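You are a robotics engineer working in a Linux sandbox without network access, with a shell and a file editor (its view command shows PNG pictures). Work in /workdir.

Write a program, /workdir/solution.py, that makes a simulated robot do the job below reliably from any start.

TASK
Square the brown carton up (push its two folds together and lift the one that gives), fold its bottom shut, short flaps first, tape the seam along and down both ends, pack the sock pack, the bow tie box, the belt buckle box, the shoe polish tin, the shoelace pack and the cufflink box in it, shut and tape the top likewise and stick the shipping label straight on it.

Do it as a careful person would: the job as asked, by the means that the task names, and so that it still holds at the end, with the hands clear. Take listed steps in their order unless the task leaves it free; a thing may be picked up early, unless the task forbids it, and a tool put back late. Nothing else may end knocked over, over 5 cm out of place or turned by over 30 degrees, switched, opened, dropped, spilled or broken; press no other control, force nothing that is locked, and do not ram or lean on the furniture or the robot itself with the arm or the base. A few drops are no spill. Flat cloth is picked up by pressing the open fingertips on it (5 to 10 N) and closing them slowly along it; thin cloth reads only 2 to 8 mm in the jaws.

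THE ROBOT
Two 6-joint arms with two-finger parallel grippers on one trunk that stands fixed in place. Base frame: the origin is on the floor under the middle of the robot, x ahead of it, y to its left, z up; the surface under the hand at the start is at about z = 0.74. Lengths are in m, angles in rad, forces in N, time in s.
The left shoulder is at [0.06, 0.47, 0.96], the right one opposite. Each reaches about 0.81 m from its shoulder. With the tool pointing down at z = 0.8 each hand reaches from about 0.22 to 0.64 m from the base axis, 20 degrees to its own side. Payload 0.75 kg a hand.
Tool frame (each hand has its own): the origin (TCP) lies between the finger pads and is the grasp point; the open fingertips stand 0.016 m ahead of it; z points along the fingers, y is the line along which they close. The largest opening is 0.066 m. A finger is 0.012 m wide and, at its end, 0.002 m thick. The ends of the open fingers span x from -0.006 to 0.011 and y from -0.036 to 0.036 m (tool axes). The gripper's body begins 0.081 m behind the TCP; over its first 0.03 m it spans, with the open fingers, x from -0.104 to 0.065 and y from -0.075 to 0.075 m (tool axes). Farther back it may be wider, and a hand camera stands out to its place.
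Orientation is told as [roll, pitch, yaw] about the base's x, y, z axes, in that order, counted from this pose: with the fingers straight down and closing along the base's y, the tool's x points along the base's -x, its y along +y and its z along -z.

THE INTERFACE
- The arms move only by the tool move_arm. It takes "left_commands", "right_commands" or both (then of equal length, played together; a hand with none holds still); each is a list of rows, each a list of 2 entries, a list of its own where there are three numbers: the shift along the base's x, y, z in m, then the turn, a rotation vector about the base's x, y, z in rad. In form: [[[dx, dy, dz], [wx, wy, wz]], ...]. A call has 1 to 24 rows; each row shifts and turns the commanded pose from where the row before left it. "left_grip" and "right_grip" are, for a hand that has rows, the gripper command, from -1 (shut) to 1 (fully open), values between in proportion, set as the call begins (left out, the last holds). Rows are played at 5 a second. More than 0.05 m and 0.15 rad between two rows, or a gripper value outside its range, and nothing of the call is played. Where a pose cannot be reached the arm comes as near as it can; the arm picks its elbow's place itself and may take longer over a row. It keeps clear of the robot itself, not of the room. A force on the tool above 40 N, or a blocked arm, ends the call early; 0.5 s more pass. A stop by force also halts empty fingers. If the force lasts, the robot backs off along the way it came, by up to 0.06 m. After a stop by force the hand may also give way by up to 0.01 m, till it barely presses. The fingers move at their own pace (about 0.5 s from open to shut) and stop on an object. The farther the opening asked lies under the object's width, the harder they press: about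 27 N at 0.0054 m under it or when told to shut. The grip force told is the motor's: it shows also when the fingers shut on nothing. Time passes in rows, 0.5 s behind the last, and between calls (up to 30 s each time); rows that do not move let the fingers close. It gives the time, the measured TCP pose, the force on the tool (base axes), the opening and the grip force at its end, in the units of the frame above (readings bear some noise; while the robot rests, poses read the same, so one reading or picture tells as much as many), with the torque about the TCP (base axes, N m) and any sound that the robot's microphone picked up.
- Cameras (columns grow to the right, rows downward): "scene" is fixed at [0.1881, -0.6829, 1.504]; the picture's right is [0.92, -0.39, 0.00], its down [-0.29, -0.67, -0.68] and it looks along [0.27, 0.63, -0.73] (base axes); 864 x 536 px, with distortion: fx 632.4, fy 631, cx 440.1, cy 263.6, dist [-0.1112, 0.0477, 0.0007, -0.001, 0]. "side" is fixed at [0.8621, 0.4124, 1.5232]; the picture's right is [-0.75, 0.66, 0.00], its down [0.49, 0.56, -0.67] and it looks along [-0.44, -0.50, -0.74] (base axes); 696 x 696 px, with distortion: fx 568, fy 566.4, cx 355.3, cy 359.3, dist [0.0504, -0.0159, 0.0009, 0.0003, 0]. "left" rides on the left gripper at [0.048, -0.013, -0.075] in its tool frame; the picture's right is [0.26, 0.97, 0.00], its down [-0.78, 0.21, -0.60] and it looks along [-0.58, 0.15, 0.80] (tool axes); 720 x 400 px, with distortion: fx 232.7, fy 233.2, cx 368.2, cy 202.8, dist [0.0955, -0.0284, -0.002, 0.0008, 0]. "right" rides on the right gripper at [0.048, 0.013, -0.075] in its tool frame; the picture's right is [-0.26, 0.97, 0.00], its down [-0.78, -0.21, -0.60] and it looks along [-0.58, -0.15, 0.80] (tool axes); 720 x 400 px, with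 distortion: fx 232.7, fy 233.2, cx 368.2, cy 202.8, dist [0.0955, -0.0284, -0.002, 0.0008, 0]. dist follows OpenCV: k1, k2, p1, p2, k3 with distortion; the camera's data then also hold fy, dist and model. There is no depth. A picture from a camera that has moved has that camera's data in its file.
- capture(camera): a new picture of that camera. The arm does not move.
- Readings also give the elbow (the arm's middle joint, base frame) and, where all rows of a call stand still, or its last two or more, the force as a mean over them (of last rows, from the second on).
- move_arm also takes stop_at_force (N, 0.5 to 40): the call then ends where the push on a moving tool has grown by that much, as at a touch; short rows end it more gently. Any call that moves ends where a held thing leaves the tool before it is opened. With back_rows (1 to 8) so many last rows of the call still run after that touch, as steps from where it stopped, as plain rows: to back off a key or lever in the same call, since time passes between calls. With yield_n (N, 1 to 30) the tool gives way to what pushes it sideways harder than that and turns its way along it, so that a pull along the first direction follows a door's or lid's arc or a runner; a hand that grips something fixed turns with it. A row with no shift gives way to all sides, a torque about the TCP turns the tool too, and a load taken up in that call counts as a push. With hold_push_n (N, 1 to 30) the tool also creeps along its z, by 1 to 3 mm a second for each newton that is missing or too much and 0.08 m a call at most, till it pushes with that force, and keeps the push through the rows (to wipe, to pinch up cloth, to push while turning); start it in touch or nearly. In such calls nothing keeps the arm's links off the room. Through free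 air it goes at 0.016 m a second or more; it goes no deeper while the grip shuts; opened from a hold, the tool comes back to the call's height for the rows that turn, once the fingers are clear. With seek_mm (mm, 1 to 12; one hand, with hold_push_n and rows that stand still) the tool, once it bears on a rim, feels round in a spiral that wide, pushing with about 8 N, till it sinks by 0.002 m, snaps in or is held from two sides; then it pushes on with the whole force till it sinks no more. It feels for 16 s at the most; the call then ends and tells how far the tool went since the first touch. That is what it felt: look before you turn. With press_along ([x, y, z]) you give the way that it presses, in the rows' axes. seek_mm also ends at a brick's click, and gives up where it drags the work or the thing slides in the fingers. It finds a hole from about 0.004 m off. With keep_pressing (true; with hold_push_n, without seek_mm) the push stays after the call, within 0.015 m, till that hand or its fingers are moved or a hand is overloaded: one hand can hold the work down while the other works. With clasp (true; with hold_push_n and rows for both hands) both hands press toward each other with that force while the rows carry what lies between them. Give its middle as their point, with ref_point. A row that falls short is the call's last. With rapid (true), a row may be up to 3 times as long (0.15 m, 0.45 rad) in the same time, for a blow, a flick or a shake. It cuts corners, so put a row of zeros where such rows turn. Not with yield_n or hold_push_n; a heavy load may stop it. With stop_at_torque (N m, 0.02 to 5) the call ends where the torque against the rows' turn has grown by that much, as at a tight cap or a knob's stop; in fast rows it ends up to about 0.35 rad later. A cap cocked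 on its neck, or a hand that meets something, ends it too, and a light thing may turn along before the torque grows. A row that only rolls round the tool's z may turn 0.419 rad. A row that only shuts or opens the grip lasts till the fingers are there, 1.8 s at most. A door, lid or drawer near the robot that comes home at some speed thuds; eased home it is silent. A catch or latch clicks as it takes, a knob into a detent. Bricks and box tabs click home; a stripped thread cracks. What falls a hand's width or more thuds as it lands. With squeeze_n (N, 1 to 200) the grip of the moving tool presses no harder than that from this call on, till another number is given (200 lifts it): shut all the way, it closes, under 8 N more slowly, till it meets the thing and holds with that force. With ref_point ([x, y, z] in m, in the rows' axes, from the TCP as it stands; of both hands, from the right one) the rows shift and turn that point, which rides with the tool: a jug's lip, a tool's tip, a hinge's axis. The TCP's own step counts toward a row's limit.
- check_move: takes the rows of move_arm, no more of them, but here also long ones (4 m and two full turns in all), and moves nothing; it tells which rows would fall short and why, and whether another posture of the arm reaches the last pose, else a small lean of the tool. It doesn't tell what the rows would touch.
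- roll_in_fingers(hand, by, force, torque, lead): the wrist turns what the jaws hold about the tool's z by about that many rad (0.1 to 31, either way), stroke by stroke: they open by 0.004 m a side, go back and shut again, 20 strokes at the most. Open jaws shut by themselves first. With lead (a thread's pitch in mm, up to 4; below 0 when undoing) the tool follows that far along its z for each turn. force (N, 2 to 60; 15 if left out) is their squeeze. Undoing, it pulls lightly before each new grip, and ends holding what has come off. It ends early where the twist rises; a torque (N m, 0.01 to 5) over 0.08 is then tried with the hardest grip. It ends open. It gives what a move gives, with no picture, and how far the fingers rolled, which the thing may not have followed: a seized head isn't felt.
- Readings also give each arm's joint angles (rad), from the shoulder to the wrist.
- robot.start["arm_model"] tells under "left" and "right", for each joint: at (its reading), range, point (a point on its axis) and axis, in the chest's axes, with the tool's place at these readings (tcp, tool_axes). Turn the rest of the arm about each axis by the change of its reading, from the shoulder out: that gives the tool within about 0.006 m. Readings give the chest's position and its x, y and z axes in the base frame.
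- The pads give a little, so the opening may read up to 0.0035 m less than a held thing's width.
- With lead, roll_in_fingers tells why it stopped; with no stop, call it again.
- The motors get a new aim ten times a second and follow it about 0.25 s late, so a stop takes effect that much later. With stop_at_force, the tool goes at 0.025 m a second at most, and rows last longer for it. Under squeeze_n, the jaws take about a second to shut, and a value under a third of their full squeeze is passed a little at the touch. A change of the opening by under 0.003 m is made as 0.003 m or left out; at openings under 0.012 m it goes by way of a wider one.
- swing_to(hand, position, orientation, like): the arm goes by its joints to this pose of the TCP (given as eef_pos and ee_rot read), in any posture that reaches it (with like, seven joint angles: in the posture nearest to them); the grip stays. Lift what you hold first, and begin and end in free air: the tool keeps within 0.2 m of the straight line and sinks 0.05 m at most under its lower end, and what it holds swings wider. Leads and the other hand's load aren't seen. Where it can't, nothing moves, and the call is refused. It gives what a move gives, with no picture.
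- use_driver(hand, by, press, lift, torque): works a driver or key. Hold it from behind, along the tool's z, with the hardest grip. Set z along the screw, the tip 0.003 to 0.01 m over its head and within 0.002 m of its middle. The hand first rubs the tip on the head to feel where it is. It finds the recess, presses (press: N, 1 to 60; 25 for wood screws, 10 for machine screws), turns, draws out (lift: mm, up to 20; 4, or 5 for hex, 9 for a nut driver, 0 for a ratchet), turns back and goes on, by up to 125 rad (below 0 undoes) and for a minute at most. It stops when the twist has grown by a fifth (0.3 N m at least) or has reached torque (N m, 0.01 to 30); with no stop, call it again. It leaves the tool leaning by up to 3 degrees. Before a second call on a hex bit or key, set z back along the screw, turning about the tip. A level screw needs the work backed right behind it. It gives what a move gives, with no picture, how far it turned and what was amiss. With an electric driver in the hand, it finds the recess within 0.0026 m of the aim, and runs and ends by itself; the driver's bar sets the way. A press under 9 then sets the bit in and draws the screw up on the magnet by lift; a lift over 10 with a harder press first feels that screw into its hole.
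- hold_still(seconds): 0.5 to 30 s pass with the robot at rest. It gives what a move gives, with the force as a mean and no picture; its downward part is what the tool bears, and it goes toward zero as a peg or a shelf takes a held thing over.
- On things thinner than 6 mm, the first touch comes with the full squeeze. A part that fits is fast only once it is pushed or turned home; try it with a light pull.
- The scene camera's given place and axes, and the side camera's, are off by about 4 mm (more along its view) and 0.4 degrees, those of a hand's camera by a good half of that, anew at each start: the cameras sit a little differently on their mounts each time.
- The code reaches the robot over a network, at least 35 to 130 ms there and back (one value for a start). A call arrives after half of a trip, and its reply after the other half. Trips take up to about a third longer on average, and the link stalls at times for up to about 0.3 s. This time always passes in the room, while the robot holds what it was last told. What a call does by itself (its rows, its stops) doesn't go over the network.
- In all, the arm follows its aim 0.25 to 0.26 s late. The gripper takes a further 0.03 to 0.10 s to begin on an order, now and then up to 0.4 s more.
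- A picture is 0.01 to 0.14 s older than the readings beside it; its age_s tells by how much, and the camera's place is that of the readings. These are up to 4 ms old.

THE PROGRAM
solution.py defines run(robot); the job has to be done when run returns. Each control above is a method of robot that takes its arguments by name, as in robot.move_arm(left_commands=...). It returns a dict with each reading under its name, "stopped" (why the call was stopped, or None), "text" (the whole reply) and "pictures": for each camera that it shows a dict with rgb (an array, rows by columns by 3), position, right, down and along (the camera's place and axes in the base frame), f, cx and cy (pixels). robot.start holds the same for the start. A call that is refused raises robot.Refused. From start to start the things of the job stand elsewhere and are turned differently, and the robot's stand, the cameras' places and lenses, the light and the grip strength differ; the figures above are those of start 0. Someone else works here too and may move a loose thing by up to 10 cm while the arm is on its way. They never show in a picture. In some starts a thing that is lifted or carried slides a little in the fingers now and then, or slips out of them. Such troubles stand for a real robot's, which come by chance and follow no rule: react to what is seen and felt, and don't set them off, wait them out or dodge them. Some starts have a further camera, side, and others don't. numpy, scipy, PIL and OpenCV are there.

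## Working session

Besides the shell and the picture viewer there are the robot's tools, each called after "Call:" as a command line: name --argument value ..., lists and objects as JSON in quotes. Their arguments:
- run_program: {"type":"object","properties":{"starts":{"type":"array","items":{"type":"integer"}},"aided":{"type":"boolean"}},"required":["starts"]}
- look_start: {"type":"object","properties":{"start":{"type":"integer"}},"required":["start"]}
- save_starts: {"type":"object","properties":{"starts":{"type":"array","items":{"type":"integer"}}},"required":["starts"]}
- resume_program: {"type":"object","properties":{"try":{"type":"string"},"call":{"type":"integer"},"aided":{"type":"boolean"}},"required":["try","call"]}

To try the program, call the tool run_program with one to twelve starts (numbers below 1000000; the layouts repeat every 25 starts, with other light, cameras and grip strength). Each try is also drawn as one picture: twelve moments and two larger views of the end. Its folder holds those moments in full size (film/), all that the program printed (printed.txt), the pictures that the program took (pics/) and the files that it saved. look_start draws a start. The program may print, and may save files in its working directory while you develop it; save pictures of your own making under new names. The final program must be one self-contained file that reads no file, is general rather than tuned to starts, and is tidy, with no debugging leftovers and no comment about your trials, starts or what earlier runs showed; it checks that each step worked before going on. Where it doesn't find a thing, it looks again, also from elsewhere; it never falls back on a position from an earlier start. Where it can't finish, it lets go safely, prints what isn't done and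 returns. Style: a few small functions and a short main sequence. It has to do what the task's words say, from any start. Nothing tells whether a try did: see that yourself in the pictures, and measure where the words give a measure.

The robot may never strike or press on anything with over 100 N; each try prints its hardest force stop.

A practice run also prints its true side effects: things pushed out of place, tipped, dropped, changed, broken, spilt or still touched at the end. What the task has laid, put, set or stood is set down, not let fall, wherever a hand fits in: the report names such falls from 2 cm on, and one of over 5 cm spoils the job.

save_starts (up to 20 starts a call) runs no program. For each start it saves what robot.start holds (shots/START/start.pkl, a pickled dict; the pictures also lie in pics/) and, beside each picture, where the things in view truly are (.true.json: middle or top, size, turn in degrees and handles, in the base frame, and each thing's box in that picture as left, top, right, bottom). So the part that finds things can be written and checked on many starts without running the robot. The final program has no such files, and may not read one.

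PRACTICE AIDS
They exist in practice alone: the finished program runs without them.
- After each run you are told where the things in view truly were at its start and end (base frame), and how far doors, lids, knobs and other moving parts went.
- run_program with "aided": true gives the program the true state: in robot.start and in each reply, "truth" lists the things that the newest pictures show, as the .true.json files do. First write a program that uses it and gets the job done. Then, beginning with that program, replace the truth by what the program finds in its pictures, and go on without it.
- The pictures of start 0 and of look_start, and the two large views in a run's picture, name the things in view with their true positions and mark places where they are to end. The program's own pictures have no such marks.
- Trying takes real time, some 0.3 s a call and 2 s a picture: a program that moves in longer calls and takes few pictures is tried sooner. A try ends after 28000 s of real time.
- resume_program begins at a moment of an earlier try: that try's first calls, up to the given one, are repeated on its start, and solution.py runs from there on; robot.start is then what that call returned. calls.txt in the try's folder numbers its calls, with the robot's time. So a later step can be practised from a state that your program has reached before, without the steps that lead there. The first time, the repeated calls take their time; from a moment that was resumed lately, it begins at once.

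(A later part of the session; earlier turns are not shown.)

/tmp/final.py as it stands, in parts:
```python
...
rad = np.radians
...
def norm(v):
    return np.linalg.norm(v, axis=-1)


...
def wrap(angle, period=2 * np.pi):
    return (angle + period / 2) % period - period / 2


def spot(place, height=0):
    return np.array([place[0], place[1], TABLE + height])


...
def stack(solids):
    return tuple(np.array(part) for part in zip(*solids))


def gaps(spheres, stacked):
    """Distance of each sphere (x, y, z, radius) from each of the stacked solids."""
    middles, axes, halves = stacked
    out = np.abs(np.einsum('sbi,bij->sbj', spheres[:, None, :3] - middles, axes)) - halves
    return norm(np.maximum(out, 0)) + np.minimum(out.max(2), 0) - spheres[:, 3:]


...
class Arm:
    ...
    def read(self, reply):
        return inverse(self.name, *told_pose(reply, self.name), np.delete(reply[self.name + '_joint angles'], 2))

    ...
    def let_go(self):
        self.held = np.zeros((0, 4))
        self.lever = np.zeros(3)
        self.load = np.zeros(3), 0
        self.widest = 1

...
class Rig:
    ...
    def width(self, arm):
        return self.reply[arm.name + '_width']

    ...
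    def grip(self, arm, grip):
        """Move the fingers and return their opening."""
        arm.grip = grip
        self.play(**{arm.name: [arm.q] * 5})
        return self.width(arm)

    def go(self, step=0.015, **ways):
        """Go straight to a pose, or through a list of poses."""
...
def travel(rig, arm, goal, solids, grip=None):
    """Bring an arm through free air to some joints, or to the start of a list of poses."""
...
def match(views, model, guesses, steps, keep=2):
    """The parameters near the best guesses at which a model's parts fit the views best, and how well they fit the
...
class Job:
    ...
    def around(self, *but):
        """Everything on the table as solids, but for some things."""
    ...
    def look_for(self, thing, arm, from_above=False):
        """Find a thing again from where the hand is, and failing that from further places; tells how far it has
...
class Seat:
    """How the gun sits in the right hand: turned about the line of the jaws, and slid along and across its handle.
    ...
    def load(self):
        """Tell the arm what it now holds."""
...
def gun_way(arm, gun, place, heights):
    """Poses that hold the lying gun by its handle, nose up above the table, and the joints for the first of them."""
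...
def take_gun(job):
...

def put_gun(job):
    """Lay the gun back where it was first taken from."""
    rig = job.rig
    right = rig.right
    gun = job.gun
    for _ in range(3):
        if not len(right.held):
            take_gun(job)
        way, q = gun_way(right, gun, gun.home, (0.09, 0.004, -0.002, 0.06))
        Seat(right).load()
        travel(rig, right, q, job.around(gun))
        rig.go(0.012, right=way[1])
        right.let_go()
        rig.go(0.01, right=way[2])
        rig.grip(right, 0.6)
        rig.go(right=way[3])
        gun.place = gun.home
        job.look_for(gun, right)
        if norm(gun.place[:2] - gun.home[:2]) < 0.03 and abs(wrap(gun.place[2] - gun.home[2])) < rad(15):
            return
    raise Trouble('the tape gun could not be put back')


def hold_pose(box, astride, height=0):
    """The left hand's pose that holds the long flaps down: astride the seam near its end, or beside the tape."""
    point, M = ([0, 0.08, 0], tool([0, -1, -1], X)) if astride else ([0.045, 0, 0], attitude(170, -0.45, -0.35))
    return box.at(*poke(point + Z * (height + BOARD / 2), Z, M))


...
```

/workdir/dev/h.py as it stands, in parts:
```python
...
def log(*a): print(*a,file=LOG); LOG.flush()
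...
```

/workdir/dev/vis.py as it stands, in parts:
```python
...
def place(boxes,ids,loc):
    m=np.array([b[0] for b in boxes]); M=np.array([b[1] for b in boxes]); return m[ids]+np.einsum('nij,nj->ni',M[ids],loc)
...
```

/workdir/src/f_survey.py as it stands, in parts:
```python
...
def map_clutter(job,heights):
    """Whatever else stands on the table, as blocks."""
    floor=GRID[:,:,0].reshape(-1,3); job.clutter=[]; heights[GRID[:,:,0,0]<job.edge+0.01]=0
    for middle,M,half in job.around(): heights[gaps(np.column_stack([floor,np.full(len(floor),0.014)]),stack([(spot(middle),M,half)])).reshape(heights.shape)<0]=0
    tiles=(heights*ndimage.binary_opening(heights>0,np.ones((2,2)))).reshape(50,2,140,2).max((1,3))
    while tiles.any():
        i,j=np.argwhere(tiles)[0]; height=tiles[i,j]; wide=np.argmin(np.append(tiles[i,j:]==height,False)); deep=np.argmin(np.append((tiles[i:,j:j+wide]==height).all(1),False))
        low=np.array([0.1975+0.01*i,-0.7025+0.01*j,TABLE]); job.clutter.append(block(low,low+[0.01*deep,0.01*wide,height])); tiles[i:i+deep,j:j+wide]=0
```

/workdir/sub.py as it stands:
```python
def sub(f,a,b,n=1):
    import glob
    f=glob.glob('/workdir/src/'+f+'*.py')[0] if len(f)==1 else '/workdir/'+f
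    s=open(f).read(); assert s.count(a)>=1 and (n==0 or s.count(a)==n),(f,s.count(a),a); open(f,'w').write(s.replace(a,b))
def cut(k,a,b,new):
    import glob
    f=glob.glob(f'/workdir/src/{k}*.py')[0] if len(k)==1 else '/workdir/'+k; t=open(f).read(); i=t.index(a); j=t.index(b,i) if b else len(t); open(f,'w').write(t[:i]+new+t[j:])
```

```bash
cd /workdir && ls runs/086_start59 runs/086_start59/film
```

```text
runs/086_start59:
calls.txt
ck_0.pkl
ck_1.pkl
ck_10.pkl
ck_11.pkl
ck_2.pkl
ck_3.pkl
ck_4.pkl
ck_5.pkl
ck_6.pkl
ck_7.pkl
ck_8.pkl
ck_9.pkl
ck_fail.pkl
film
film.png
log.txt
pics
printed.txt
shots.pkl
solution.py
sums.pkl

runs/086_start59/film:
00_0s.png
01_517s.png
02_1085s.png
03_1462s.png
04_1735s.png
05_1812s.png
06_1895s.png
07_2112s.png
08_2387s.png
09_2554s.png
10_2701s.png
11_2798s.png
```

```bash
cd /workdir && for d in runs/08[0-6]*; do python3 - $d <<'P'
import sys,re
d=sys.argv[1]; step=None; last=''
try: L=open(d+'/log.txt').read().split('\n')
except: sys.exit()
for i,l in enumerate(L):
    if m:=re.match(r'## STEP (\d+)',l): step=m[1]
    if 'left the tool' in l: print(d[5:],'step',step,l[:150].strip(),'|',L[i-1][:60])
P
done; ls runs | grep -c '^08'; sed -n '/^## 1241/,+3p' runs/086_start59/log.txt | head; grep -n 'left the tool' runs/086_start59/log.txt
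```

```text
081_start27 step 1 !! 228 ['stopped in row 5 (left hand): the held thing left the tool; the commanded pose is now the measured one'] | 228 m l at [ 0.436 -0.035  0.837] err [0 0 0] rot [0 0 0] pu
082_start69 step 5 !! 378 ['stopped in row 7 (right hand): the held thing left the tool; the commanded pose is now the measured one'] | 378 m r at [ 0.441 -0.613  0.852] err [0 0 0] rot [0 0 0] pu
082_start69 step 5 !! 464 ['stopped in row 2 (right hand): the held thing left the tool; the commanded pose is now the measured one'] | 464 m r at [ 0.441 -0.611  0.859] err [0 0 0] rot [0 0 0] pu
083_start55 step 1 !! 99 ['stopped in row 5 (left hand): the held thing left the tool; the commanded pose is now the measured one'] | 99 m l at [0.301 0.052 0.853] err [0 0 0] rot [0 0 0] push [
083_start55 step 9 !! 865 ['stopped in row 5 (left hand): the held thing left the tool; the commanded pose is now the measured one'] | 865 m l at [0.347 0.169 0.771] err [0 0 0] rot [0 0 0] push 
085_start90 step 9 !! 658 ['stopped in row 4 (left hand): the held thing left the tool; the commanded pose is now the measured one'] | 658 m l at [0.418 0.194 0.856] err [0 0 0] rot [0 0 0] push 
085_start99 step 9 !! 996 ['stopped in row 1 (left hand): the held thing left the tool; the commanded pose is now the measured one'] | 996 m l at [0.284 0.172 0.851] err [0 0 0] rot [0 0 0] push 
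086_start53 step 9 !! 764 ['stopped in row 5 (left hand): the held thing left the tool; the commanded pose is now the measured one'] | 764 m l at [0.297 0.179 0.845] err [0 0 0] rot [0 0 0] push 
086_start56 step 9 !! 745 ['stopped in row 5 (left hand): the held thing left the tool; the commanded pose is now the measured one'] | 745 m l at [0.313 0.146 0.841] err [0 0 0] rot [0 0 0] push 
086_start59 step 11 !! 1146 ['stopped in row 6 (right hand): the held thing left the tool; the commanded pose is now the measured one'] | 1146 m r at [ 0.542 -0.701  0.84 ] err [0 0 0] rot [0 0 0] p
086_start59 step 11 !! 1235 ['heard: thud, thud', 'stopped in row 8 (right hand): the held thing left the tool; the commanded pose is now the measured one'] | 1235 m r at [ 0.538 -0.559  1.132] err [0 0 0] rot [0 0 0] p
086_start98 step 9 !! 759 ['stopped in row 5 (left hand): the held thing left the tool; the commanded pose is now the measured one'] | 759 m l at [0.442 0.224 0.838] err [0 0 0] rot [0 0 0] push 
43
1476:   !! 1146 ['stopped in row 6 (right hand): the held thing left the tool; the commanded pose is now the measured one']
1590:   !! 1235 ['heard: thud, thud', 'stopped in row 8 (right hand): the held thing left the tool; the commanded pose is now the measured one']
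```

```bash
cd /workdir && sed -n '1465,1500p;1575,1625p' runs/086_start59/log.txt | cut -c1-200
```

```text
## 1137 moved False
1138 m r at [ 0.126 -0.761  1.04 ] err [-7  4  2] rot [ -4   1 -10] push [0. 0. 0.] w 0.053 q [-1.32 -0.62  2.36  0.01  0.71 -0.02] F [1.7, -1.4, 0.7]
1139 m r at [ 0.535 -0.7    0.831] err [-4  1  5] rot [ 1 -4  3] push [0. 0. 0.] w 0.053 q [-0.56  0.52  1.97  2.22  0.4   0.64] F [-7.3, 3.9, 3.2]
1140 capture right
1141 capture scene
## 1141 tape gun True 0.64 0.5s [ 0.628 -0.692  6.108] ERR [-9 -1] 1
1142 m r at [ 0.535 -0.701  0.831] err [-4  0  5] rot [ 4 -7  0] push [0. 0. 0.] w 0.053 q [-0.56  0.52  1.97  2.22  0.4   0.64] F [-8.7, 3.2, 3.1]
1143 m r at [ 0.535 -0.701  0.769] err [-5  1  3] rot [ 6 -5 -1] push [0. 0. 0.] w 0.053 q [-0.53  0.65  1.81  1.34  0.24  1.53] F [-7.6, 3.8, 4.9]
1144 m r at [ 0.54  -0.701  0.765] err [ 1  1 -1] rot [-3 -2  2] push [0. 0. 0.] w 0.053 q [-0.52  0.67  1.79  1.32  0.23  1.55] F [-8.0, 4.0, 4.6]
1145 m r at [ 0.54  -0.702  0.765] err [ 1  0 -1] rot [-10   3   4] push [0. 0. 0.] w 0.0218 q [-0.52  0.67  1.79  1.29  0.22  1.57] F [-6.2, 2.0, 4.1]
1146 m r at [ 0.542 -0.701  0.84 ] err [0 0 0] rot [0 0 0] push [0. 0. 0.] w 0.0 q [-0.56  0.52  1.97  2.25  0.44  0.6 ] F [-2.9, 1.4, -0.3]
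   !! 1146 ['stopped in row 6 (right hand): the held thing left the tool; the commanded pose is now the measured one']
1147 m r at [ 0.542 -0.699  0.843] err [1 1 3] rot [ 2 -1  8] push [0. 0. 0.] w 0.0526 q [-0.56  0.51  1.97  2.23  0.44  0.63] F [-0.7, 1.9, -5.1]
1148 m r at [ 0.543 -0.703  0.839] err [ 3 -1 13] rot [ -8 -29   8] push [0. 0. 0.] w 0.0526 q [-0.56  0.52  1.95  2.23  0.41  0.64] F [-8.3, 4.1, 3.3]
1149 capture right
1150 capture scene
## 1150 tape gun True 0.66 0.5s [ 0.62  -0.689  6.163] ERR [-9 -2] 1
1151 s r at [ 0.537 -0.703  0.833] err [1 0 7] rot [ -1 -17  -5] push [0. 0. 0.] w 0.0526 q [-0.57  0.52  1.96  2.19  0.42  0.66] F [2.1, 0.0, 3.7]
1152 m r at [ 0.531 -0.702  0.831] err [-1  1  5] rot [ 6 -6 -4] push [0. 0. 0.] w 0.0526 q [-0.59  0.52  1.97  2.1   0.44  0.71] F [4.8, -2.3, -2.1]
1153 m r at [ 0.53  -0.702  0.767] err [-2  1  1] rot [ 3 -3 -5] push [0. 0. 0.] w 0.0526 q [-0.55  0.65  1.82  1.35  0.28  1.46] F [-7.3, 3.9, 4.0]
1154 m r at [ 0.532 -0.702  0.765] err [ 0  1 -1] rot [3 1 6] push [0. 0. 0.] w 0.0526 q [-0.55  0.66  1.8   1.32  0.28  1.48] F [-7.8, 4.3, 3.8]
1155 m r at [ 0.533 -0.703  0.766] err [0 0 0] rot [3 1 4] push [0. 0. 0.] w 0.0218 q [-0.55  0.66  1.8   1.31  0.28  1.49] F [-5.5, 2.2, 4.7]
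1156 m r at [ 0.533 -0.701  0.845] err [ 0  3 -1] rot [ 1 10 15] push [0. 0. 0.] w 0.0218 q [-0.6   0.5   2.    2.18  0.52  0.61] F [10.4, -7.1, -10.3]
1157 m l at [ 0.303 -0.03   0.933] err [ 1 -1 11] rot [-17  -8  -3] push [0. 0. 0.] w 0.0655 q [ 1.26  0.39  1.67 -0.9   0.6   1.31] F [0.2, -0.6, -6.2]
1158 s l at [ 0.301 -0.027  0.934] err [-1  2  2] rot [ 2 -1 -2] push [0. 0. 0.] w 0.0655 q [ 1.26  0.39  1.67 -0.85  0.62  1.26] F [0.3, 0.3, -5.4]
1159 m l at [ 0.3   -0.027  0.943] err [-1  1  1] rot [ 4 -1 -3] push [0. 0. 0.] w 0.0655 q [ 1.26  0.37  1.65 -0.8   0.64  1.21] F [-0.3, -1.1, -5.9]
1160 m l at [ 0.301 -0.026  0.922] err [0 3 0] rot [-1 -4  4] push [-0. -0. -0.] w 0.0655 q [ 1.26  0.4   1.68 -0.88  0.6   1.31] F [0.5, -2.1, 3.4]
1161 m l at [ 0.3   -0.026  0.896] err [ -2   3 -12] rot [24 12 -4] push [-0. -0. -7.] w 0.0659 q [ 1.26  0.45  1.69 -0.9   0.58  1.34] F [0.0, -0.2, 6.2]
1162 m l at [ 0.301 -0.026  0.886] err [ 0  2 -6] rot [10  8  5] push [-0.  -0.  -9.2] w 0.0659 q [ 1.26  0.47  1.7  -0.96  0.56  1.41] F [0.4, -1.4, 7.3]
1163 m l at [ 0.302 -0.027  0.874] err [ 0  2 -3] rot [11  3 -2] push [ -0.   -0.  -11.5] w 0.0647 q [ 1.26  0.49  1.71 -1.02  0.53  1.47] F [-1.1, -0.8, 10.7]
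1164 m l at [ 0.302 -0.026  0.867] err [0 2 0] rot [ 4 -5  4] push [ -0.  -0. -17.] w 0.0644 q [ 1.26  0.51  1.72 -1.08  0.53  1.54] F [-1.6, 3.9, 18.3]
1165 m l at [ 0.302 -0.026  0.867] err [0 2 0] rot [ 4 -5  4] push [ -0.  -0. -17.] w 0.0644 q [ 1.26  0.51  1.72 -1.08  0.53  1.54] F [-2.6, 5.1, 20.4]
## 1165 hold_down True 0s
1166 m r at [ 0.364 -0.821  1.114] err [-4  1  0] rot [ 4  0 -6] push [0. 0. 0.] w 0.0218 q [-1.02 -0.12  2.25  2.5   0.75 -0.1 ] F [4.5, -8.7, -4.1]
1167 m r at [ 0.584 -0.374  1.09 ] err [  31 -176   27] rot [ 595  356 -639] push [0. 0. 0.] w 0.0218 q [-0.08  0.16  1.7   1.35  0.83 -0.75] F [-12.0, 0.2, -5.8]
1168 m r at [ 0.549 -0.197  1.063] err [-4  1  0] rot [4 6 6] push [0. 0. 0.] w 0.0218 q [ 0.31  0.28  1.46  0.87  0.86 -1.02] F [-13.8, -3.3, -7.4]
1224 m r at [0.153 0.076 0.955] err [ 1 -3 -4] rot [3 5 9] push [ 4.9 -3.4 -0. ] w 0.0234 q [ 1.75  0.72  1.3  -1.25  1.42  0.73] F [-8.2, 17.6, -7.4]
1225 m r at [0.153 0.076 0.955] err [ 0 -2  4] rot [7 5 7] push [ 4.9 -3.4 -0. ] w 0.0234 q [ 1.75  0.72  1.3  -1.25  1.42  0.73] F [-6.6, 8.6, -3.9]
1226 m r at [0.154 0.076 0.95 ] err [ 1 -2  7] rot [11  2  2] push [ 4.9 -3.4 -0. ] w 0.0234 q [ 1.74  0.73  1.3  -1.25  1.42  0.75] F [-3.4, -7.5, -1.6]
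   rip
1227 m r at [0.113 0.104 0.942] err [ 0 -2  2] rot [3 4 3] push [0. 0. 0.] w 0.0234 q [ 1.81  0.88  1.05 -1.21  1.51  0.66] F [4.4, -17.8, -2.0]
## 1227 roll_down True 1s
1228 m l at [ 0.399 -0.037  0.866] err [-1 -2  0] rot [-3 -2 -5] push [ 0.  0. -9.] w 0.0 q [ 0.87  0.73  1.19  0.45  0.84 -1.66] F [-8.9, 8.0, 17.4]
1229 m r at [0.063 0.02  0.96 ] err [20 -1  1] rot [ -6 -20 -30] push [0. 0. 0.] w 0.0218 q [ 1.95  0.65  1.43 -1.16  1.61  0.85] F [0.6, 13.9, -7.6]
   !! 1229 ['heard: snap']
1230 m l at [ 0.397 -0.036  0.917] err [-2  1  1] rot [ 3 -1  4] push [0. 0. 0.] w 0.0 q [ 0.87  0.67  1.13  0.4   0.95 -1.59] F [0.8, -0.6, -4.5]
1231 m l at [0.493 0.583 1.032] err [ 357 -177    0] rot [  116   268 -1532] push [0. 0. 0.] w 0.0 q [-0.32 -0.03  1.81  0.19  0.81 -0.73] F [8.0, 3.8, 1.9]
1232 m l at [0.135 0.756 1.033] err [-2 -4  2] rot [9 1 2] push [0. 0. 0.] w 0.0 q [-1.3  -0.62  2.36 -0.01  0.7   0.  ] F [1.4, 5.1, 2.3]
1233 m r at [ 0.124 -0.022  0.995] err [ 9 -3  6] rot [ -7 -15   0] push [0. 0. 0.] w 0.0218 q [ 1.67  0.46  1.3  -0.57  1.67  0.47] F [-1.2, -1.2, -4.3]
1234 m r at [ 0.434 -0.401  1.291] err [-2  0  0] rot [-4 -3 -4] push [0. 0. 0.] w 0.0218 q [-0.3  -0.35  1.89  1.67  1.14  0.4 ] F [8.4, -2.3, 1.1]
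1235 m r at [ 0.538 -0.559  1.132] err [0 0 0] rot [0 0 0] push [0. 0. 0.] w 0.0 q [-0.48 -0.02  1.98  1.85  0.88  0.55] F [1.3, -0.1, -1.9]
   !! 1235 ['heard: thud, thud', 'stopped in row 8 (right hand): the held thing left the tool; the commanded pose is now the measured one']
1236 s r at [ 0.546 -0.581  1.102] err [-3  1  7] rot [  2 -14  -1] push [0. 0. 0.] w 0.0 q [-0.5   0.04  2.01  1.94  0.85  0.53] F [1.6, -2.2, 4.2]
1237 m r at [ 0.531 -0.683  0.889] err [0 0 8] rot [ -5 -20  -3] push [0. 0. 0.] w 0.0 q [-0.59  0.43  2.1   2.39  0.72  0.38] F [2.8, -1.0, 3.8]
1238 m r at [ 0.54  -0.702  0.866] err [ 2  0 10] rot [  3 -28  -1] push [0. 0. 0.] w 0.0 q [-0.57  0.47  2.02  2.42  0.54  0.47] F [-7.4, 5.1, 2.7]
1239 m r at [ 0.54  -0.703  0.779] err [2 0 9] rot [ -4 -15  -3] push [0. 0. 0.] w 0.0 q [-0.52  0.64  1.81  1.43  0.23  1.45] F [-8.0, 4.0, 4.7]
1240 m r at [ 0.537 -0.701  0.765] err [-1  1  1] rot [ 2 -2 -2] push [0. 0. 0.] w 0.0 q [-0.52  0.67  1.8   1.35  0.22  1.52] F [-7.1, 3.5, 4.9]
1241 m r at [ 0.537 -0.701  0.765] err [-1  1  1] rot [-1 -2 -2] push [0. 0. 0.] w 0.0526 q [-0.52  0.67  1.8   1.36  0.22  1.52] F [-1.2, 0.0, 1.1]
1242 m r at [ 0.537 -0.7    0.828] err [-1  2  2] rot [ 0 -2  2] push [0. 0. 0.] w 0.0526 q [-0.55  0.53  1.97  2.26  0.4   0.61] F [8.0, -4.7, -5.8]
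1243 capture right
1244 capture scene
## 1244 tape gun False -0.55 0.5s [ 0.626 -0.693  6.1  ] ERR [-61 -64] -97
1245 m r at [ 0.549 -0.601  0.972] err [  6  24 -25] rot [188 -61 -66] push [0. 0. 0.] w 0.0526 q [-0.26  0.44  1.25  0.03  1.32  0.24] F [-1.6, 0.3, -5.1]
1246 m r at [ 0.541 -0.626  0.998] err [-2  0  1] rot [-2  1  3] push [0. 0. 0.] w 0.0526 q [-0.24  0.43  1.18 -0.17  1.4   0.2 ] F [-0.8, 0.1, -5.6]
1247 capture right
1248 m r at [ 0.527 -0.73   0.977] err [-2  1  3] rot [ 6 -1 -4] push [0. 0. 0.] w 0.0526 q [-0.68  0.63  0.99  0.51  1.52  0.77] F [-13.0, 10.8, -3.4]
1249 capture right
## 1249 tape gun False -0.63 0.7s [ 0.626 -0.693  6.1  ] ERR [-61 -64] -97
1250 m r at [ 0.548 -0.538  0.99 ] err [-2  1  1] rot [2 5 6] push [0. 0. 0.] w 0.0526 q [-0.06  0.51  1.09 -0.16  1.58  0.39] F [16.3, -1.4, 2.7]
1251 m r at [ 0.56  -0.501  0.992] err [-2  2  1] rot [2 3 3] push [0. 0. 0.] w 0.0526 q [ 0.01  0.5   1.09 -0.16  1.53  0.18] F [16.7, -0.5, 2.6]
1252 capture right
1253 m r at [ 0.523 -0.613  0.967] err [-2 -2  1] rot [ 3  3 -1] push [0. 0. 0.] w 0.0526 q [-0.39  0.57  1.07  0.25  1.64  0.99] F [-14.4, 4.4, -3.7]
1254 m r at [ 0.556 -0.608  0.975] err [0 0 2] rot [ 0 -6  0] push [0. 0. 0.] w 0.0526 q [-0.44  0.59  1.05  0.5   1.55  0.77] F [-4.7, 2.6, 0.0]
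1255 capture right
## 1255 tape gun False 0.96 0.8s [ 0.626 -0.693  6.1  ] ERR [-61 -64] -97
1256 m r at [ 0.53  -0.74   1.004] err [-1  0  2] rot [-1  3  1] push [0. 0. 0.] w 0.0526 q [-0.45  0.51  1.05 -0.17  1.36  0.2 ] F [6.3, -2.6, -2.0]
1257 capture right
1258 m r at [ 0.495 -0.844  0.981] err [-2  0  4] rot [ 2 -4 -4] push [0. 0. 0.] w 0.0526 q [-0.87  0.72  0.82  0.54  1.48  0.77] F [-11.3, 13.6, -3.8]
1259 capture right
## 1259 tape gun False 0.96 1.2s [ 0.626 -0.693  6.1  ] ERR [-61 -64] -97
1260 m r at [ 0.504 -0.647  0.986] err [-3  2  0] rot [ 3 11  6] push [0. 0. 0.] w 0.0526 q [-0.3   0.5   1.1  -0.15  1.63  0.16] F [15.5, -5.2, 2.5]
1261 capture right
1262 m r at [ 0.451 -0.736  0.973] err [-2  1  1] rot [ 6 -2 -5] push [0. 0. 0.] w 0.0526 q [-0.78  0.47  1.26  0.48  1.52  0.75] F [10.7, -10.1, 0.7]
1263 capture right
## 1263 tape gun False 0.96 1.6s [ 0.626 -0.693  6.1  ] ERR [-61 -64] -97
1264 m r at [ 0.595 -0.657  1.002] err [-2  2  3] rot [-1  0  4] push [0. 0. 0.] w 0.0526 q [-0.32  0.6   0.89  0.    1.4  -0.02] F [-16.3, 5.6, -4.9]
1265 capture right
```

View /workdir/runs/086_start59/film/11_2798s.png

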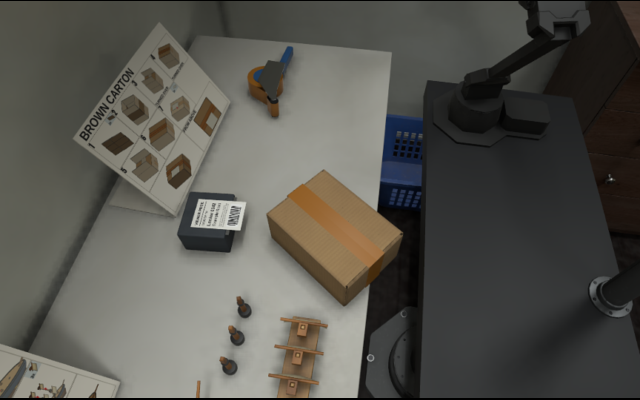

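```bash
cd /workdir && cat sub.py && python3 - <<'P'
exec(open('/workdir/sub.py').read())
cut('j','def put_gun(job):','def hold_pose(','''def lay_gun(job):
    """Lay the held gun where it was first taken from; tells whether it lies there."""
    rig=job.rig; right=rig.right; gun=job.gun
    way,q=gun_way(right,gun,gun.home,(0.09,0.004,-0.002,0.06)); Seat(right).load(); travel(rig,right,q,job.around(gun))
    if rig.width(right)>0.012: rig.go(0.012,right=way[1]); right.let_go(); rig.go(0.01,right=way[2])
    right.let_go(); rig.grip(right,0.6); rig.go(right=way[3]); gun.place=gun.home; job.look_for(gun,right)
    return norm(gun.place[:2]-gun.home[:2])<0.03 and abs(wrap(gun.place[2]-gun.home[2]))<rad(15)
def put_gun(job):
    """Put the gun back, fetching it again if it has slipped away. The job goes on without it if it cannot be had."""
    try:
        for _ in range(3):
            if not len(job.rig.right.held): take_gun(job)
            if lay_gun(job): return
    except Trouble:
        if len(job.rig.right.held): raise
    print('The tape gun is not back in its place.')
''')
sub('f',"    for middle,M,half in job.around(): heights[gaps(np.column_stack([floor,np.full(len(floor),0.014)]),stack([(spot(middle),M,half)])).reshape(heights.shape)<0]=0",
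"    spheres=np.column_stack([floor,np.full(len(floor),0.014)])\n    for middle,M,half in job.around(): heights[gaps(spheres,stack([(spot(middle),M,half)])).reshape(heights.shape)<0]=0")
P
python3 final.py /tmp/fin.py; awk 'length>120' /tmp/fin.py | head; wc -l /tmp/fin.py; cat src/a_geometry.py | head -30
```

```text
def sub(f,a,b,n=1):
    import glob
    f=glob.glob('/workdir/src/'+f+'*.py')[0] if len(f)==1 else '/workdir/'+f
    s=open(f).read(); assert s.count(a)>=1 and (n==0 or s.count(a)==n),(f,s.count(a),a); open(f,'w').write(s.replace(a,b))
def cut(k,a,b,new):
    import glob
    f=glob.glob(f'/workdir/src/{k}*.py')[0] if len(k)==1 else '/workdir/'+k; t=open(f).read(); i=t.index(a); j=t.index(b,i) if b else len(t); open(f,'w').write(t[:i]+new+t[j:])
3051 lines, longest 118 over 0
3050 /tmp/fin.py
"""Set up a folding carton, tape its bottom, pack it, tape its top and label it.

Poses are pairs (position, axes) in the base frame, solids are triples (middle, axes, half sizes), and a place is
x, y and a heading on the table. Both arms and the cameras are first calibrated on the flat carton's outline.
"""
import contextlib
import copy
import cv2
import numpy as np
from scipy import ndimage
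from scipy.optimize import least_squares, minimize
from scipy.spatial.transform import Rotation
SECTION='Geometry'
X,Y,Z=np.eye(3); NO_PUSH=np.zeros(3); DOWN=np.diag([-1.,1,-1]); TABLE=0.74; rad=np.radians
class Trouble(Exception):
    """Something that keeps a step from being done."""
class Unreachable(Trouble):
    """A pose or a way that an arm cannot take."""
def rx(a): c,s=np.cos(a),np.sin(a); return np.array([[1,0,0],[0,c,-s],[0,s,c]])
def ry(a): c,s=np.cos(a),np.sin(a); return np.array([[c,0,s],[0,1,0],[-s,0,c]])
def rz(a): c,s=np.cos(a),np.sin(a); return np.array([[c,-s,0],[s,c,0],[0,0,1]])
def rv(vector): return Rotation.from_rotvec(vector).as_matrix()
def turn_of(M): return Rotation.from_matrix(M).as_rotvec()
def norm(v): return np.linalg.norm(v,axis=-1)
def unit(v): return np.asarray(v,float)/norm(v)
def ramp(x,zero,one): return np.clip((x-zero)/(one-zero),0,1)
def wrap(angle,period=2*np.pi): return (angle+period/2)%period-period/2
def spot(place,height=0): return np.array([place[0],place[1],TABLE+height])
def tool(z,y):
```

```bash
cd /workdir && cat src/g_goods.py
```

```text
SECTION='Handling the goods'
LEAN=rad(24); LEANS=rad([24,12,36,48])
def opening(width): return float(min(1,2*width/0.066-1))
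def back_off(pose,far): return pose[0]-pose[1][:,2]*far,pose[1]
def grasp(good,foot,K,lean):
    """Hand pose that holds a good by its upper half; foot is the middle of its underside, K its axes."""
    M=K@ry(-lean)@DOWN; return foot+K@Z*(good.size[2]-0.007)-M@[0.001,0,0.009],M
def grasp_pose(good,spin,lean): foot,K=good.frame(); return grasp(good,foot,K@rz(spin),lean)
def gape(good,spin):
    """The gripper command that clears a good; one that is grasped askew turns as the fingers close."""
    skew=0 if good.round else abs(wrap(spin,np.pi/2)); return opening(good.size[1]/np.cos(skew)+0.022*np.tan(skew)+0.016)
def grasp_room(arm,good,spin,lean,stacked): return room_for(arm,grasp_pose(good,spin,lean),stacked,gape(good,spin))
def grasps(arm,good,leans,stacked):
    """Room, spin and lean of the grasps of a good, the roomiest first."""
    spins=np.arange(0,6.28,np.pi/6 if good.round else np.pi/2 if good.size[0]<0.055 else np.pi); most=(0.06-good.size[1])*20
    return sorted([(grasp_room(arm,good,spin+skew,lean,stacked)-0.005*abs(lean-LEAN)-0.006*abs(skew),spin+skew,lean)
                   for lean in leans for spin in spins for skew in np.array([0,-0.5,0.5,-1,1])*most],reverse=True)
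def best_room(arm,good,leans,stacked): return grasps(arm,good,leans,stacked)[0][0]
def slide(rig,arm,start,goal,solids):
    """Press the shut fingertips on the top of something and draw it along; tells whether the arm could do that."""
    stacked=stack(solids); choices=[]
    for lean,roll in rad([(10,80),(20,80),(30,80),(38,80),(30,45),(40,45)]):
        for M in [rz(heading)@ry(-lean)@DOWN@rz(side*roll) for heading in np.arange(0,6.28,np.pi/8) for side in (1,-1)]:
            ends=[poke(point,Z,M) for point in (start,goal)]; choices.append((min(room_for(arm,pose,stacked,-1) for pose in ends)-0.012*abs(lean-0.45),ends))
    for room,(first,last) in sorted(choices,key=lambda choice:-choice[0]):
        if room<-0.006: break
        try: q=posture(arm,[raised(arm,first,0.05),first,last,raised(arm,last,0.05)])
        except Unreachable: continue
        travel(rig,arm,q,solids,-1); rig.steer(**{arm.name:[up(first,0.02),up(first,0.006)]}); points=np.linspace(first[0],last[0],2+int(norm(goal-start)/0.025))
        rig.servo(**{arm.name:[((point,first[1]),2*(k>1)*unit(goal-start)-5*Z,Z) for k,point in enumerate([points[0],*points,points[-1]])]})
        arm.relax(); rig.go(**{arm.name:[up(last,0.01),raised(arm,last,0.05)]})
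        return True
    return False
def free_up(job,arm,good,leans):
    """Slide a good the shortest free way to where it can be grasped; tells whether there is one."""
    solids=job.around(good); stacked=stack(solids); top=good.top(); ways=[rz(heading)@X for heading in np.arange(0,6.28,np.pi/8)]
    for far in np.arange(0.015,0.25,0.015):
        ways=[way for way in ways if 0.04<(top+way*far)[0]-job.edge<0.4 and footing(good.at(good.place+way*far).solids()[0],solids)>0.004]
        for room,*way in sorted([(best_room(arm,good.at(good.place+way*far),leans,stacked),*way) for way in ways],reverse=True):
            if room<0.004: break
            for hand in job.rig.arms.values():
                if slide(job.rig,hand,top,top+np.array(way)*far,solids): good.place=good.place+np.array(way)*far; job.park(job.rig.right); return True
    return False
def way_down(arm,pose,stacked,grip):
    """From where the hand's camera sees what lies at a grasp down to it: along the fingers, or else more steeply."""
    starts=[back_off(pose,0.09),raised(arm,back_off(pose,0.045),0.045),raised(arm,pose,0.09)]
    return [max(starts,key=lambda start:min(room_for(arm,start,stacked,grip),0.006)),raised(arm,pose,0.03),pose]
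def grasp_way(arm,good,spin,lean,stacked):
    """Down on to a good and up with it."""
    pose=grasp_pose(good,spin,lean); return way_down(arm,pose,stacked,gape(good,spin))+[raised(arm,pose,0.07)]
def roomy_posture(arm,way,stacked,grip):
    """The first joints for a way along which the arm keeps off the solids and its wrist off its stops, or None."""
    def fits(path): return np.abs(path[:,[3,5]]).max()<2.85 and min(gaps(body(arm,q,grip),stacked).min() for q in path)>-0.004
    with contextlib.suppress(Unreachable): return posture(arm,way,fits)
def plan_grasp(job,arm,good,leans):
    stacked=stack(job.around(good))
    for room,spin,lean in grasps(arm,good,leans,stacked):
        if room<-0.003: break
        q=roomy_posture(arm,grasp_way(arm,good,spin,lean,stacked),stacked,gape(good,spin))
        if q is not None: return q,spin,lean
def holding(rig,arm,good): return arm.grip<0 and abs(rig.width(arm)+0.002-good.size[1])<0.009
def take(job,arm,good,leans):
    """Pick a good up from the table; returns the lean of the grasp, or None if other things leave no room for it."""
    rig=job.rig
    for _ in range(8):
        plan=plan_grasp(job,arm,good,leans)
        if not plan:
            if arm is rig.right or not (free_up(job,arm,good,leans) or pass_over(job,good,leans)): return None
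            job.look_for(good,arm); continue
        q,spin,lean=plan; heading=good.place[2]; wide=gape(good,spin); travel(rig,arm,q,job.around(),wide); moved=job.look_for(good,arm)
        turned=0 if good.round else wrap(good.place[2]-heading,np.pi/2 if good.size[0]<0.055 else np.pi); spin+=heading+turned-good.place[2]
        way=grasp_way(arm,good,spin,lean,stack(job.around(good)))
        if moved>0.012 or abs(turned)>0.2: continue
        travel(rig,arm,q,job.around())
        if not arm.can_track(way[1:]): continue
        rig.steer(**{arm.name:way[1:2]}); rig.settle(arm); rig.steer(**{arm.name:[up(way[2],0.014),way[2]]})
        if rig.at(arm)[0][2]<way[2][0][2]+0.006:
            rig.settle(arm); rig.grip(arm,opening(good.size[1]+0.004))
            if good.has_tipped(rig.grip(arm,-1)+0.002):
                way=grasp_way(arm,good,spin,lean,stack(job.around(good))); rig.grip(arm,gape(good,0)); rig.go(**{arm.name:way[2]}); rig.grip(arm,-1)
        arm.relax()
        if holding(rig,arm,good) and rig.go(**{arm.name:way[3]}) and holding(rig,arm,good):
            arm.held=np.array([[*ry(lean)@[x*(good.size[0]/2-0.015),0,good.size[2]/2-0.007]+Z*0.009,0.026] for x in (-1,0,1)]); job.carried=arm,good,way; return lean
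        rig.grip(arm,wide); rig.go(**{arm.name:way[0]}); job.look_for(good,arm)
    raise Trouble(f'the {good.name} could not be picked up')
def set_down(job,arm,good,way):
    """Bring the held good down a way, let it go and come back; tells whether it was held to the end."""
    rig=job.rig; travel(rig,arm,way,job.around(good))
    if holding(rig,arm,good): rig.steer(**{arm.name:way[1:]})
    held=holding(rig,arm,good)
    if held and rig.at(arm)[0][2]>way[-1][0][2]+0.02: raise Trouble(f'the {good.name} does not come down')
    arm.let_go(); job.carried=None; arm.relax(); rig.grip(arm,opening(good.size[1]+0.014))
    rig.go(0.02,**{arm.name:[pose for pose in way[::-1] if pose[0][2]>arm.pose()[0][2]+0.005] or way[0]}); return held
def put_back(job):
    """Set the carried good down where it was taken from."""
    arm,good,way=job.carried; set_down(job,arm,good,way[:3])
def area(place,low,high): middle,_,half=block([*low,0],[*high,0.1]); return spot(place)+rz(place[2])@middle,rz(place[2]),half
def free_places(job,good,zone):
    """The good as it would lie at the places outside a zone where it has room and leaves room for the fingers at the others,
    with that room; the tops of goods that are packed later count as the least roomy."""
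    fingers=[area(other.place,[-0.015,-other.size[1]/2-0.012],[0.015,other.size[1]/2+0.012]) for other in job.goods if other is not good and not other.round]
    solids=job.around(good,job.box)+zone+fingers; base=shoulder('left')[:2]
    def turned(xy,level): return [good.at(np.r_[xy,np.arctan2(*(xy-base)[::-1])+turn],level) for turn in rad([0,-25,25,-50,50,-80,80])]
    grid=np.mgrid[job.edge+0.035:job.edge+0.4:0.012,-0.1:0.5:0.012].reshape(2,-1).T; grid=grid[norm(grid-base)>0.27]
    for xy in grid[gaps(np.array([[*spot(xy,0.003),good.size[1]/2+0.006] for xy in grid]),stack(solids)).min(1)>0]:
        for there in turned(xy,0):
            room=footing(there.solids()[0],solids)
            if room>0.004: yield there,room
    for other in job.goods[job.goods.index(good)+1:]:
        for there in turned(other.place[:2],other.size[2]):
            if footing(there.solids()[0],job.around(good,other,job.box)+zone)>0.004: yield there,-0.002
def when_packing(job,*but):
    """What will stand on the table while the goods are packed, as stacked solids."""
    box=Carton(BENCH,True,True); box.flaps[::2]=-19; return stack(job.around(job.box,*but)+box.boards())
def free_place(job,arm,good,zone,lean):
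    """The good at the best of those places, near by and easily grasped again, or None."""
    now=stack(job.around(good)); later=when_packing(job,good) if zone else now; zone=zone or job.box.boards()
    places=[(min(room,grasp_room(arm,there,0,lean,now),grasp_room(arm,there,0,LEAN,later))-0.02*norm(there.place[:2]-good.place[:2]),there) for there,room in free_places(job,good,zone)]
    for room,there in sorted(places,key=lambda entry:-entry[0])[:80]:
        if room>-0.014 and all(roomy_posture(arm,grasp_way(arm,there,0,*case),case[1],gape(good,0)) is not None for case in ((lean,now),(LEAN,later))): return there
def move_to(job,arm,good,there,lean):
    way=grasp_way(arm,there.at(there.place,there.level+0.001),0,lean,stack(job.around(good)))
    if set_down(job,arm,good,way[:3]): good.place,good.level=there.place,there.level
    job.look_for(good,arm); job.park(arm)
def put_aside(job,good,zone):
    """Move a good out of a zone, or at least to where it can be grasped better; tells whether there was room to pick it up."""
    arm=job.rig.left; lean=take(job,arm,good,LEANS)
    if lean is None: return False
    there=free_place(job,arm,good,zone,lean) or lean!=LEAN and free_place(job,arm,good,[],lean)
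    if not there: raise Trouble(f'there is no room to put the {good.name} aside')
    move_to(job,arm,good,there,lean); return True
def pass_over(job,good,leans):
    """Have the right hand bring a far good to where the left one can grasp it; tells whether it could."""
    left,right=job.rig.left,job.rig.right; solids=job.around(good); stacked=stack(solids); places=np.mgrid[job.edge+0.045:0.55:0.02,-0.15:0.2:0.02,0.4:1.3:0.4].reshape(3,-1).T
    if norm(good.top()-shoulder('left'))<0.66: return False
    if not plan_grasp(job,right,good,LEANS) and free_up(job,right,good,LEANS): job.look_for(good,right)
    plan=plan_grasp(job,right,good,LEANS)
    for there in map(good.at,places[np.argsort(-places[:,1])] if plan else ()):
        if footing(there.solids()[0],solids)>0.008 and grasp_room(right,there,0,plan[2],stacked)>0.003 and best_room(left,there,leans,stacked)>0.003:
            job.park(left); lean=take(job,right,good,[plan[2]])
            if lean is not None: move_to(job,right,good,there,lean)
            return lean is not None
    return False
def make_way(job,good,zone):
    """Put a neighbour of a hemmed-in good further off."""
    away=np.arctan2(*(good.place[:2]-shoulder('left')[:2])[::-1]); zone=zone+[area([*good.place[:2],away],[-0.16,-0.08],[0.07,0.08])]
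    near=sorted([other for other in job.goods if other is not good and footing(other.solids()[0],zone[-1:])<0],key=lambda other:norm(other.place[:2]-good.place[:2]))
    if not any(put_aside(job,other,zone) for other in near): raise Trouble(f'there is no room to grasp the {good.name}')
def clear(job,zone):
    """Put aside the goods that lie in a zone or where the carton is worked on, and if possible those that it would hide."""
    left=job.rig.left; zone=zone+[area(BENCH,[-0.11,-0.145],[0.11,0.145]),area(LYING,[-0.155,-0.14],[0.075,0.14])]
    later=when_packing(job,*job.goods)
    for _ in range(16):
        inside=[good for good in job.goods if footing(good.solids()[0],zone)<0]
        inside.sort(key=lambda good:-min(best_room(left,good,[LEAN],stack(job.around(good))),0.003)-0.001*good.size[0])
        if not inside: break
        if not any(put_aside(job,good,zone) for good in inside): make_way(job,inside[0],zone)
    else: raise Trouble('the goods could not be put out of the way')
    for good in job.goods:
        if good.place[1]<0.12 and best_room(left,good,[LEAN],later)<-0.002: put_aside(job,good,zone)
def stow_way(job,good):
    """The way down on to a good's stack in the middle of the carton, where the short flaps do not sweep."""
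    arm=job.rig.left; box=job.box; level=stack_level(job,good); K=rz(box.place[2]); tilted=K@ry(-good.row*good.tilt)@rz(-np.pi/2); edge=spot(box.place,level)+K@X*good.row*(0.036-good.size[1]/2)
    pose=grasp(good,edge+tilted@Y*good.row*good.size[1]/2,tilted,LEAN); top=box.rim()+FLAP+0.02-level
    return [raised(arm,pose,top),raised(arm,pose,top/2),up(pose,0.025),up(pose,0.002)]
def is_packed(job,good):
    """Whether the left hand's camera, looking down into the carton, finds the good's paint there."""
    rig=job.rig; box=job.box; inside=stack([area(box.place,[-SHORT/2,-LONG/2],[SHORT/2,LONG/2])]); level=stack_level(job,good)+good.size[2]
    for view in look(rig,rig.left,spot(box.place,level),[(0.05,0,0.25,0)],job.around()):
        if any(gaps(np.array([[*spot(xy,0.01),0]]),inside)[0,0]<0 for xy in view.blobs(good.paint,level,good.patch[2],0.012)): return True
    return False
def stack_level(job,good): return 0.009+sum(other.size[2] for other in job.packed if other.row==good.row)
def stow(job,good):
    arm=job.rig.left
    if stack_level(job,good)+good.size[2]>TALL: good.row*=-1
    for _ in range(7):
        if take(job,arm,good,[LEAN]) is None:
            zone=[area(job.box.place,[-0.11,-0.145],[0.11,0.145])]
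            if not put_aside(job,good,zone): make_way(job,good,zone)
            continue
        travel(job.rig,arm,stow_way(job,good),job.around(good)); job.box_moved()
        if set_down(job,arm,good,stow_way(job,good)) or is_packed(job,good): return
        job.look_for(good,arm)
    raise Trouble(f'the {good.name} could not be packed')
def pack(job):
    while job.goods:
        if not is_set_up(job.box): job.look_at_box(6,40); set_up(job)
        stow(job,job.goods[0]); job.packed.append(job.goods.pop(0))
    job.look_at_box(6,60)
```

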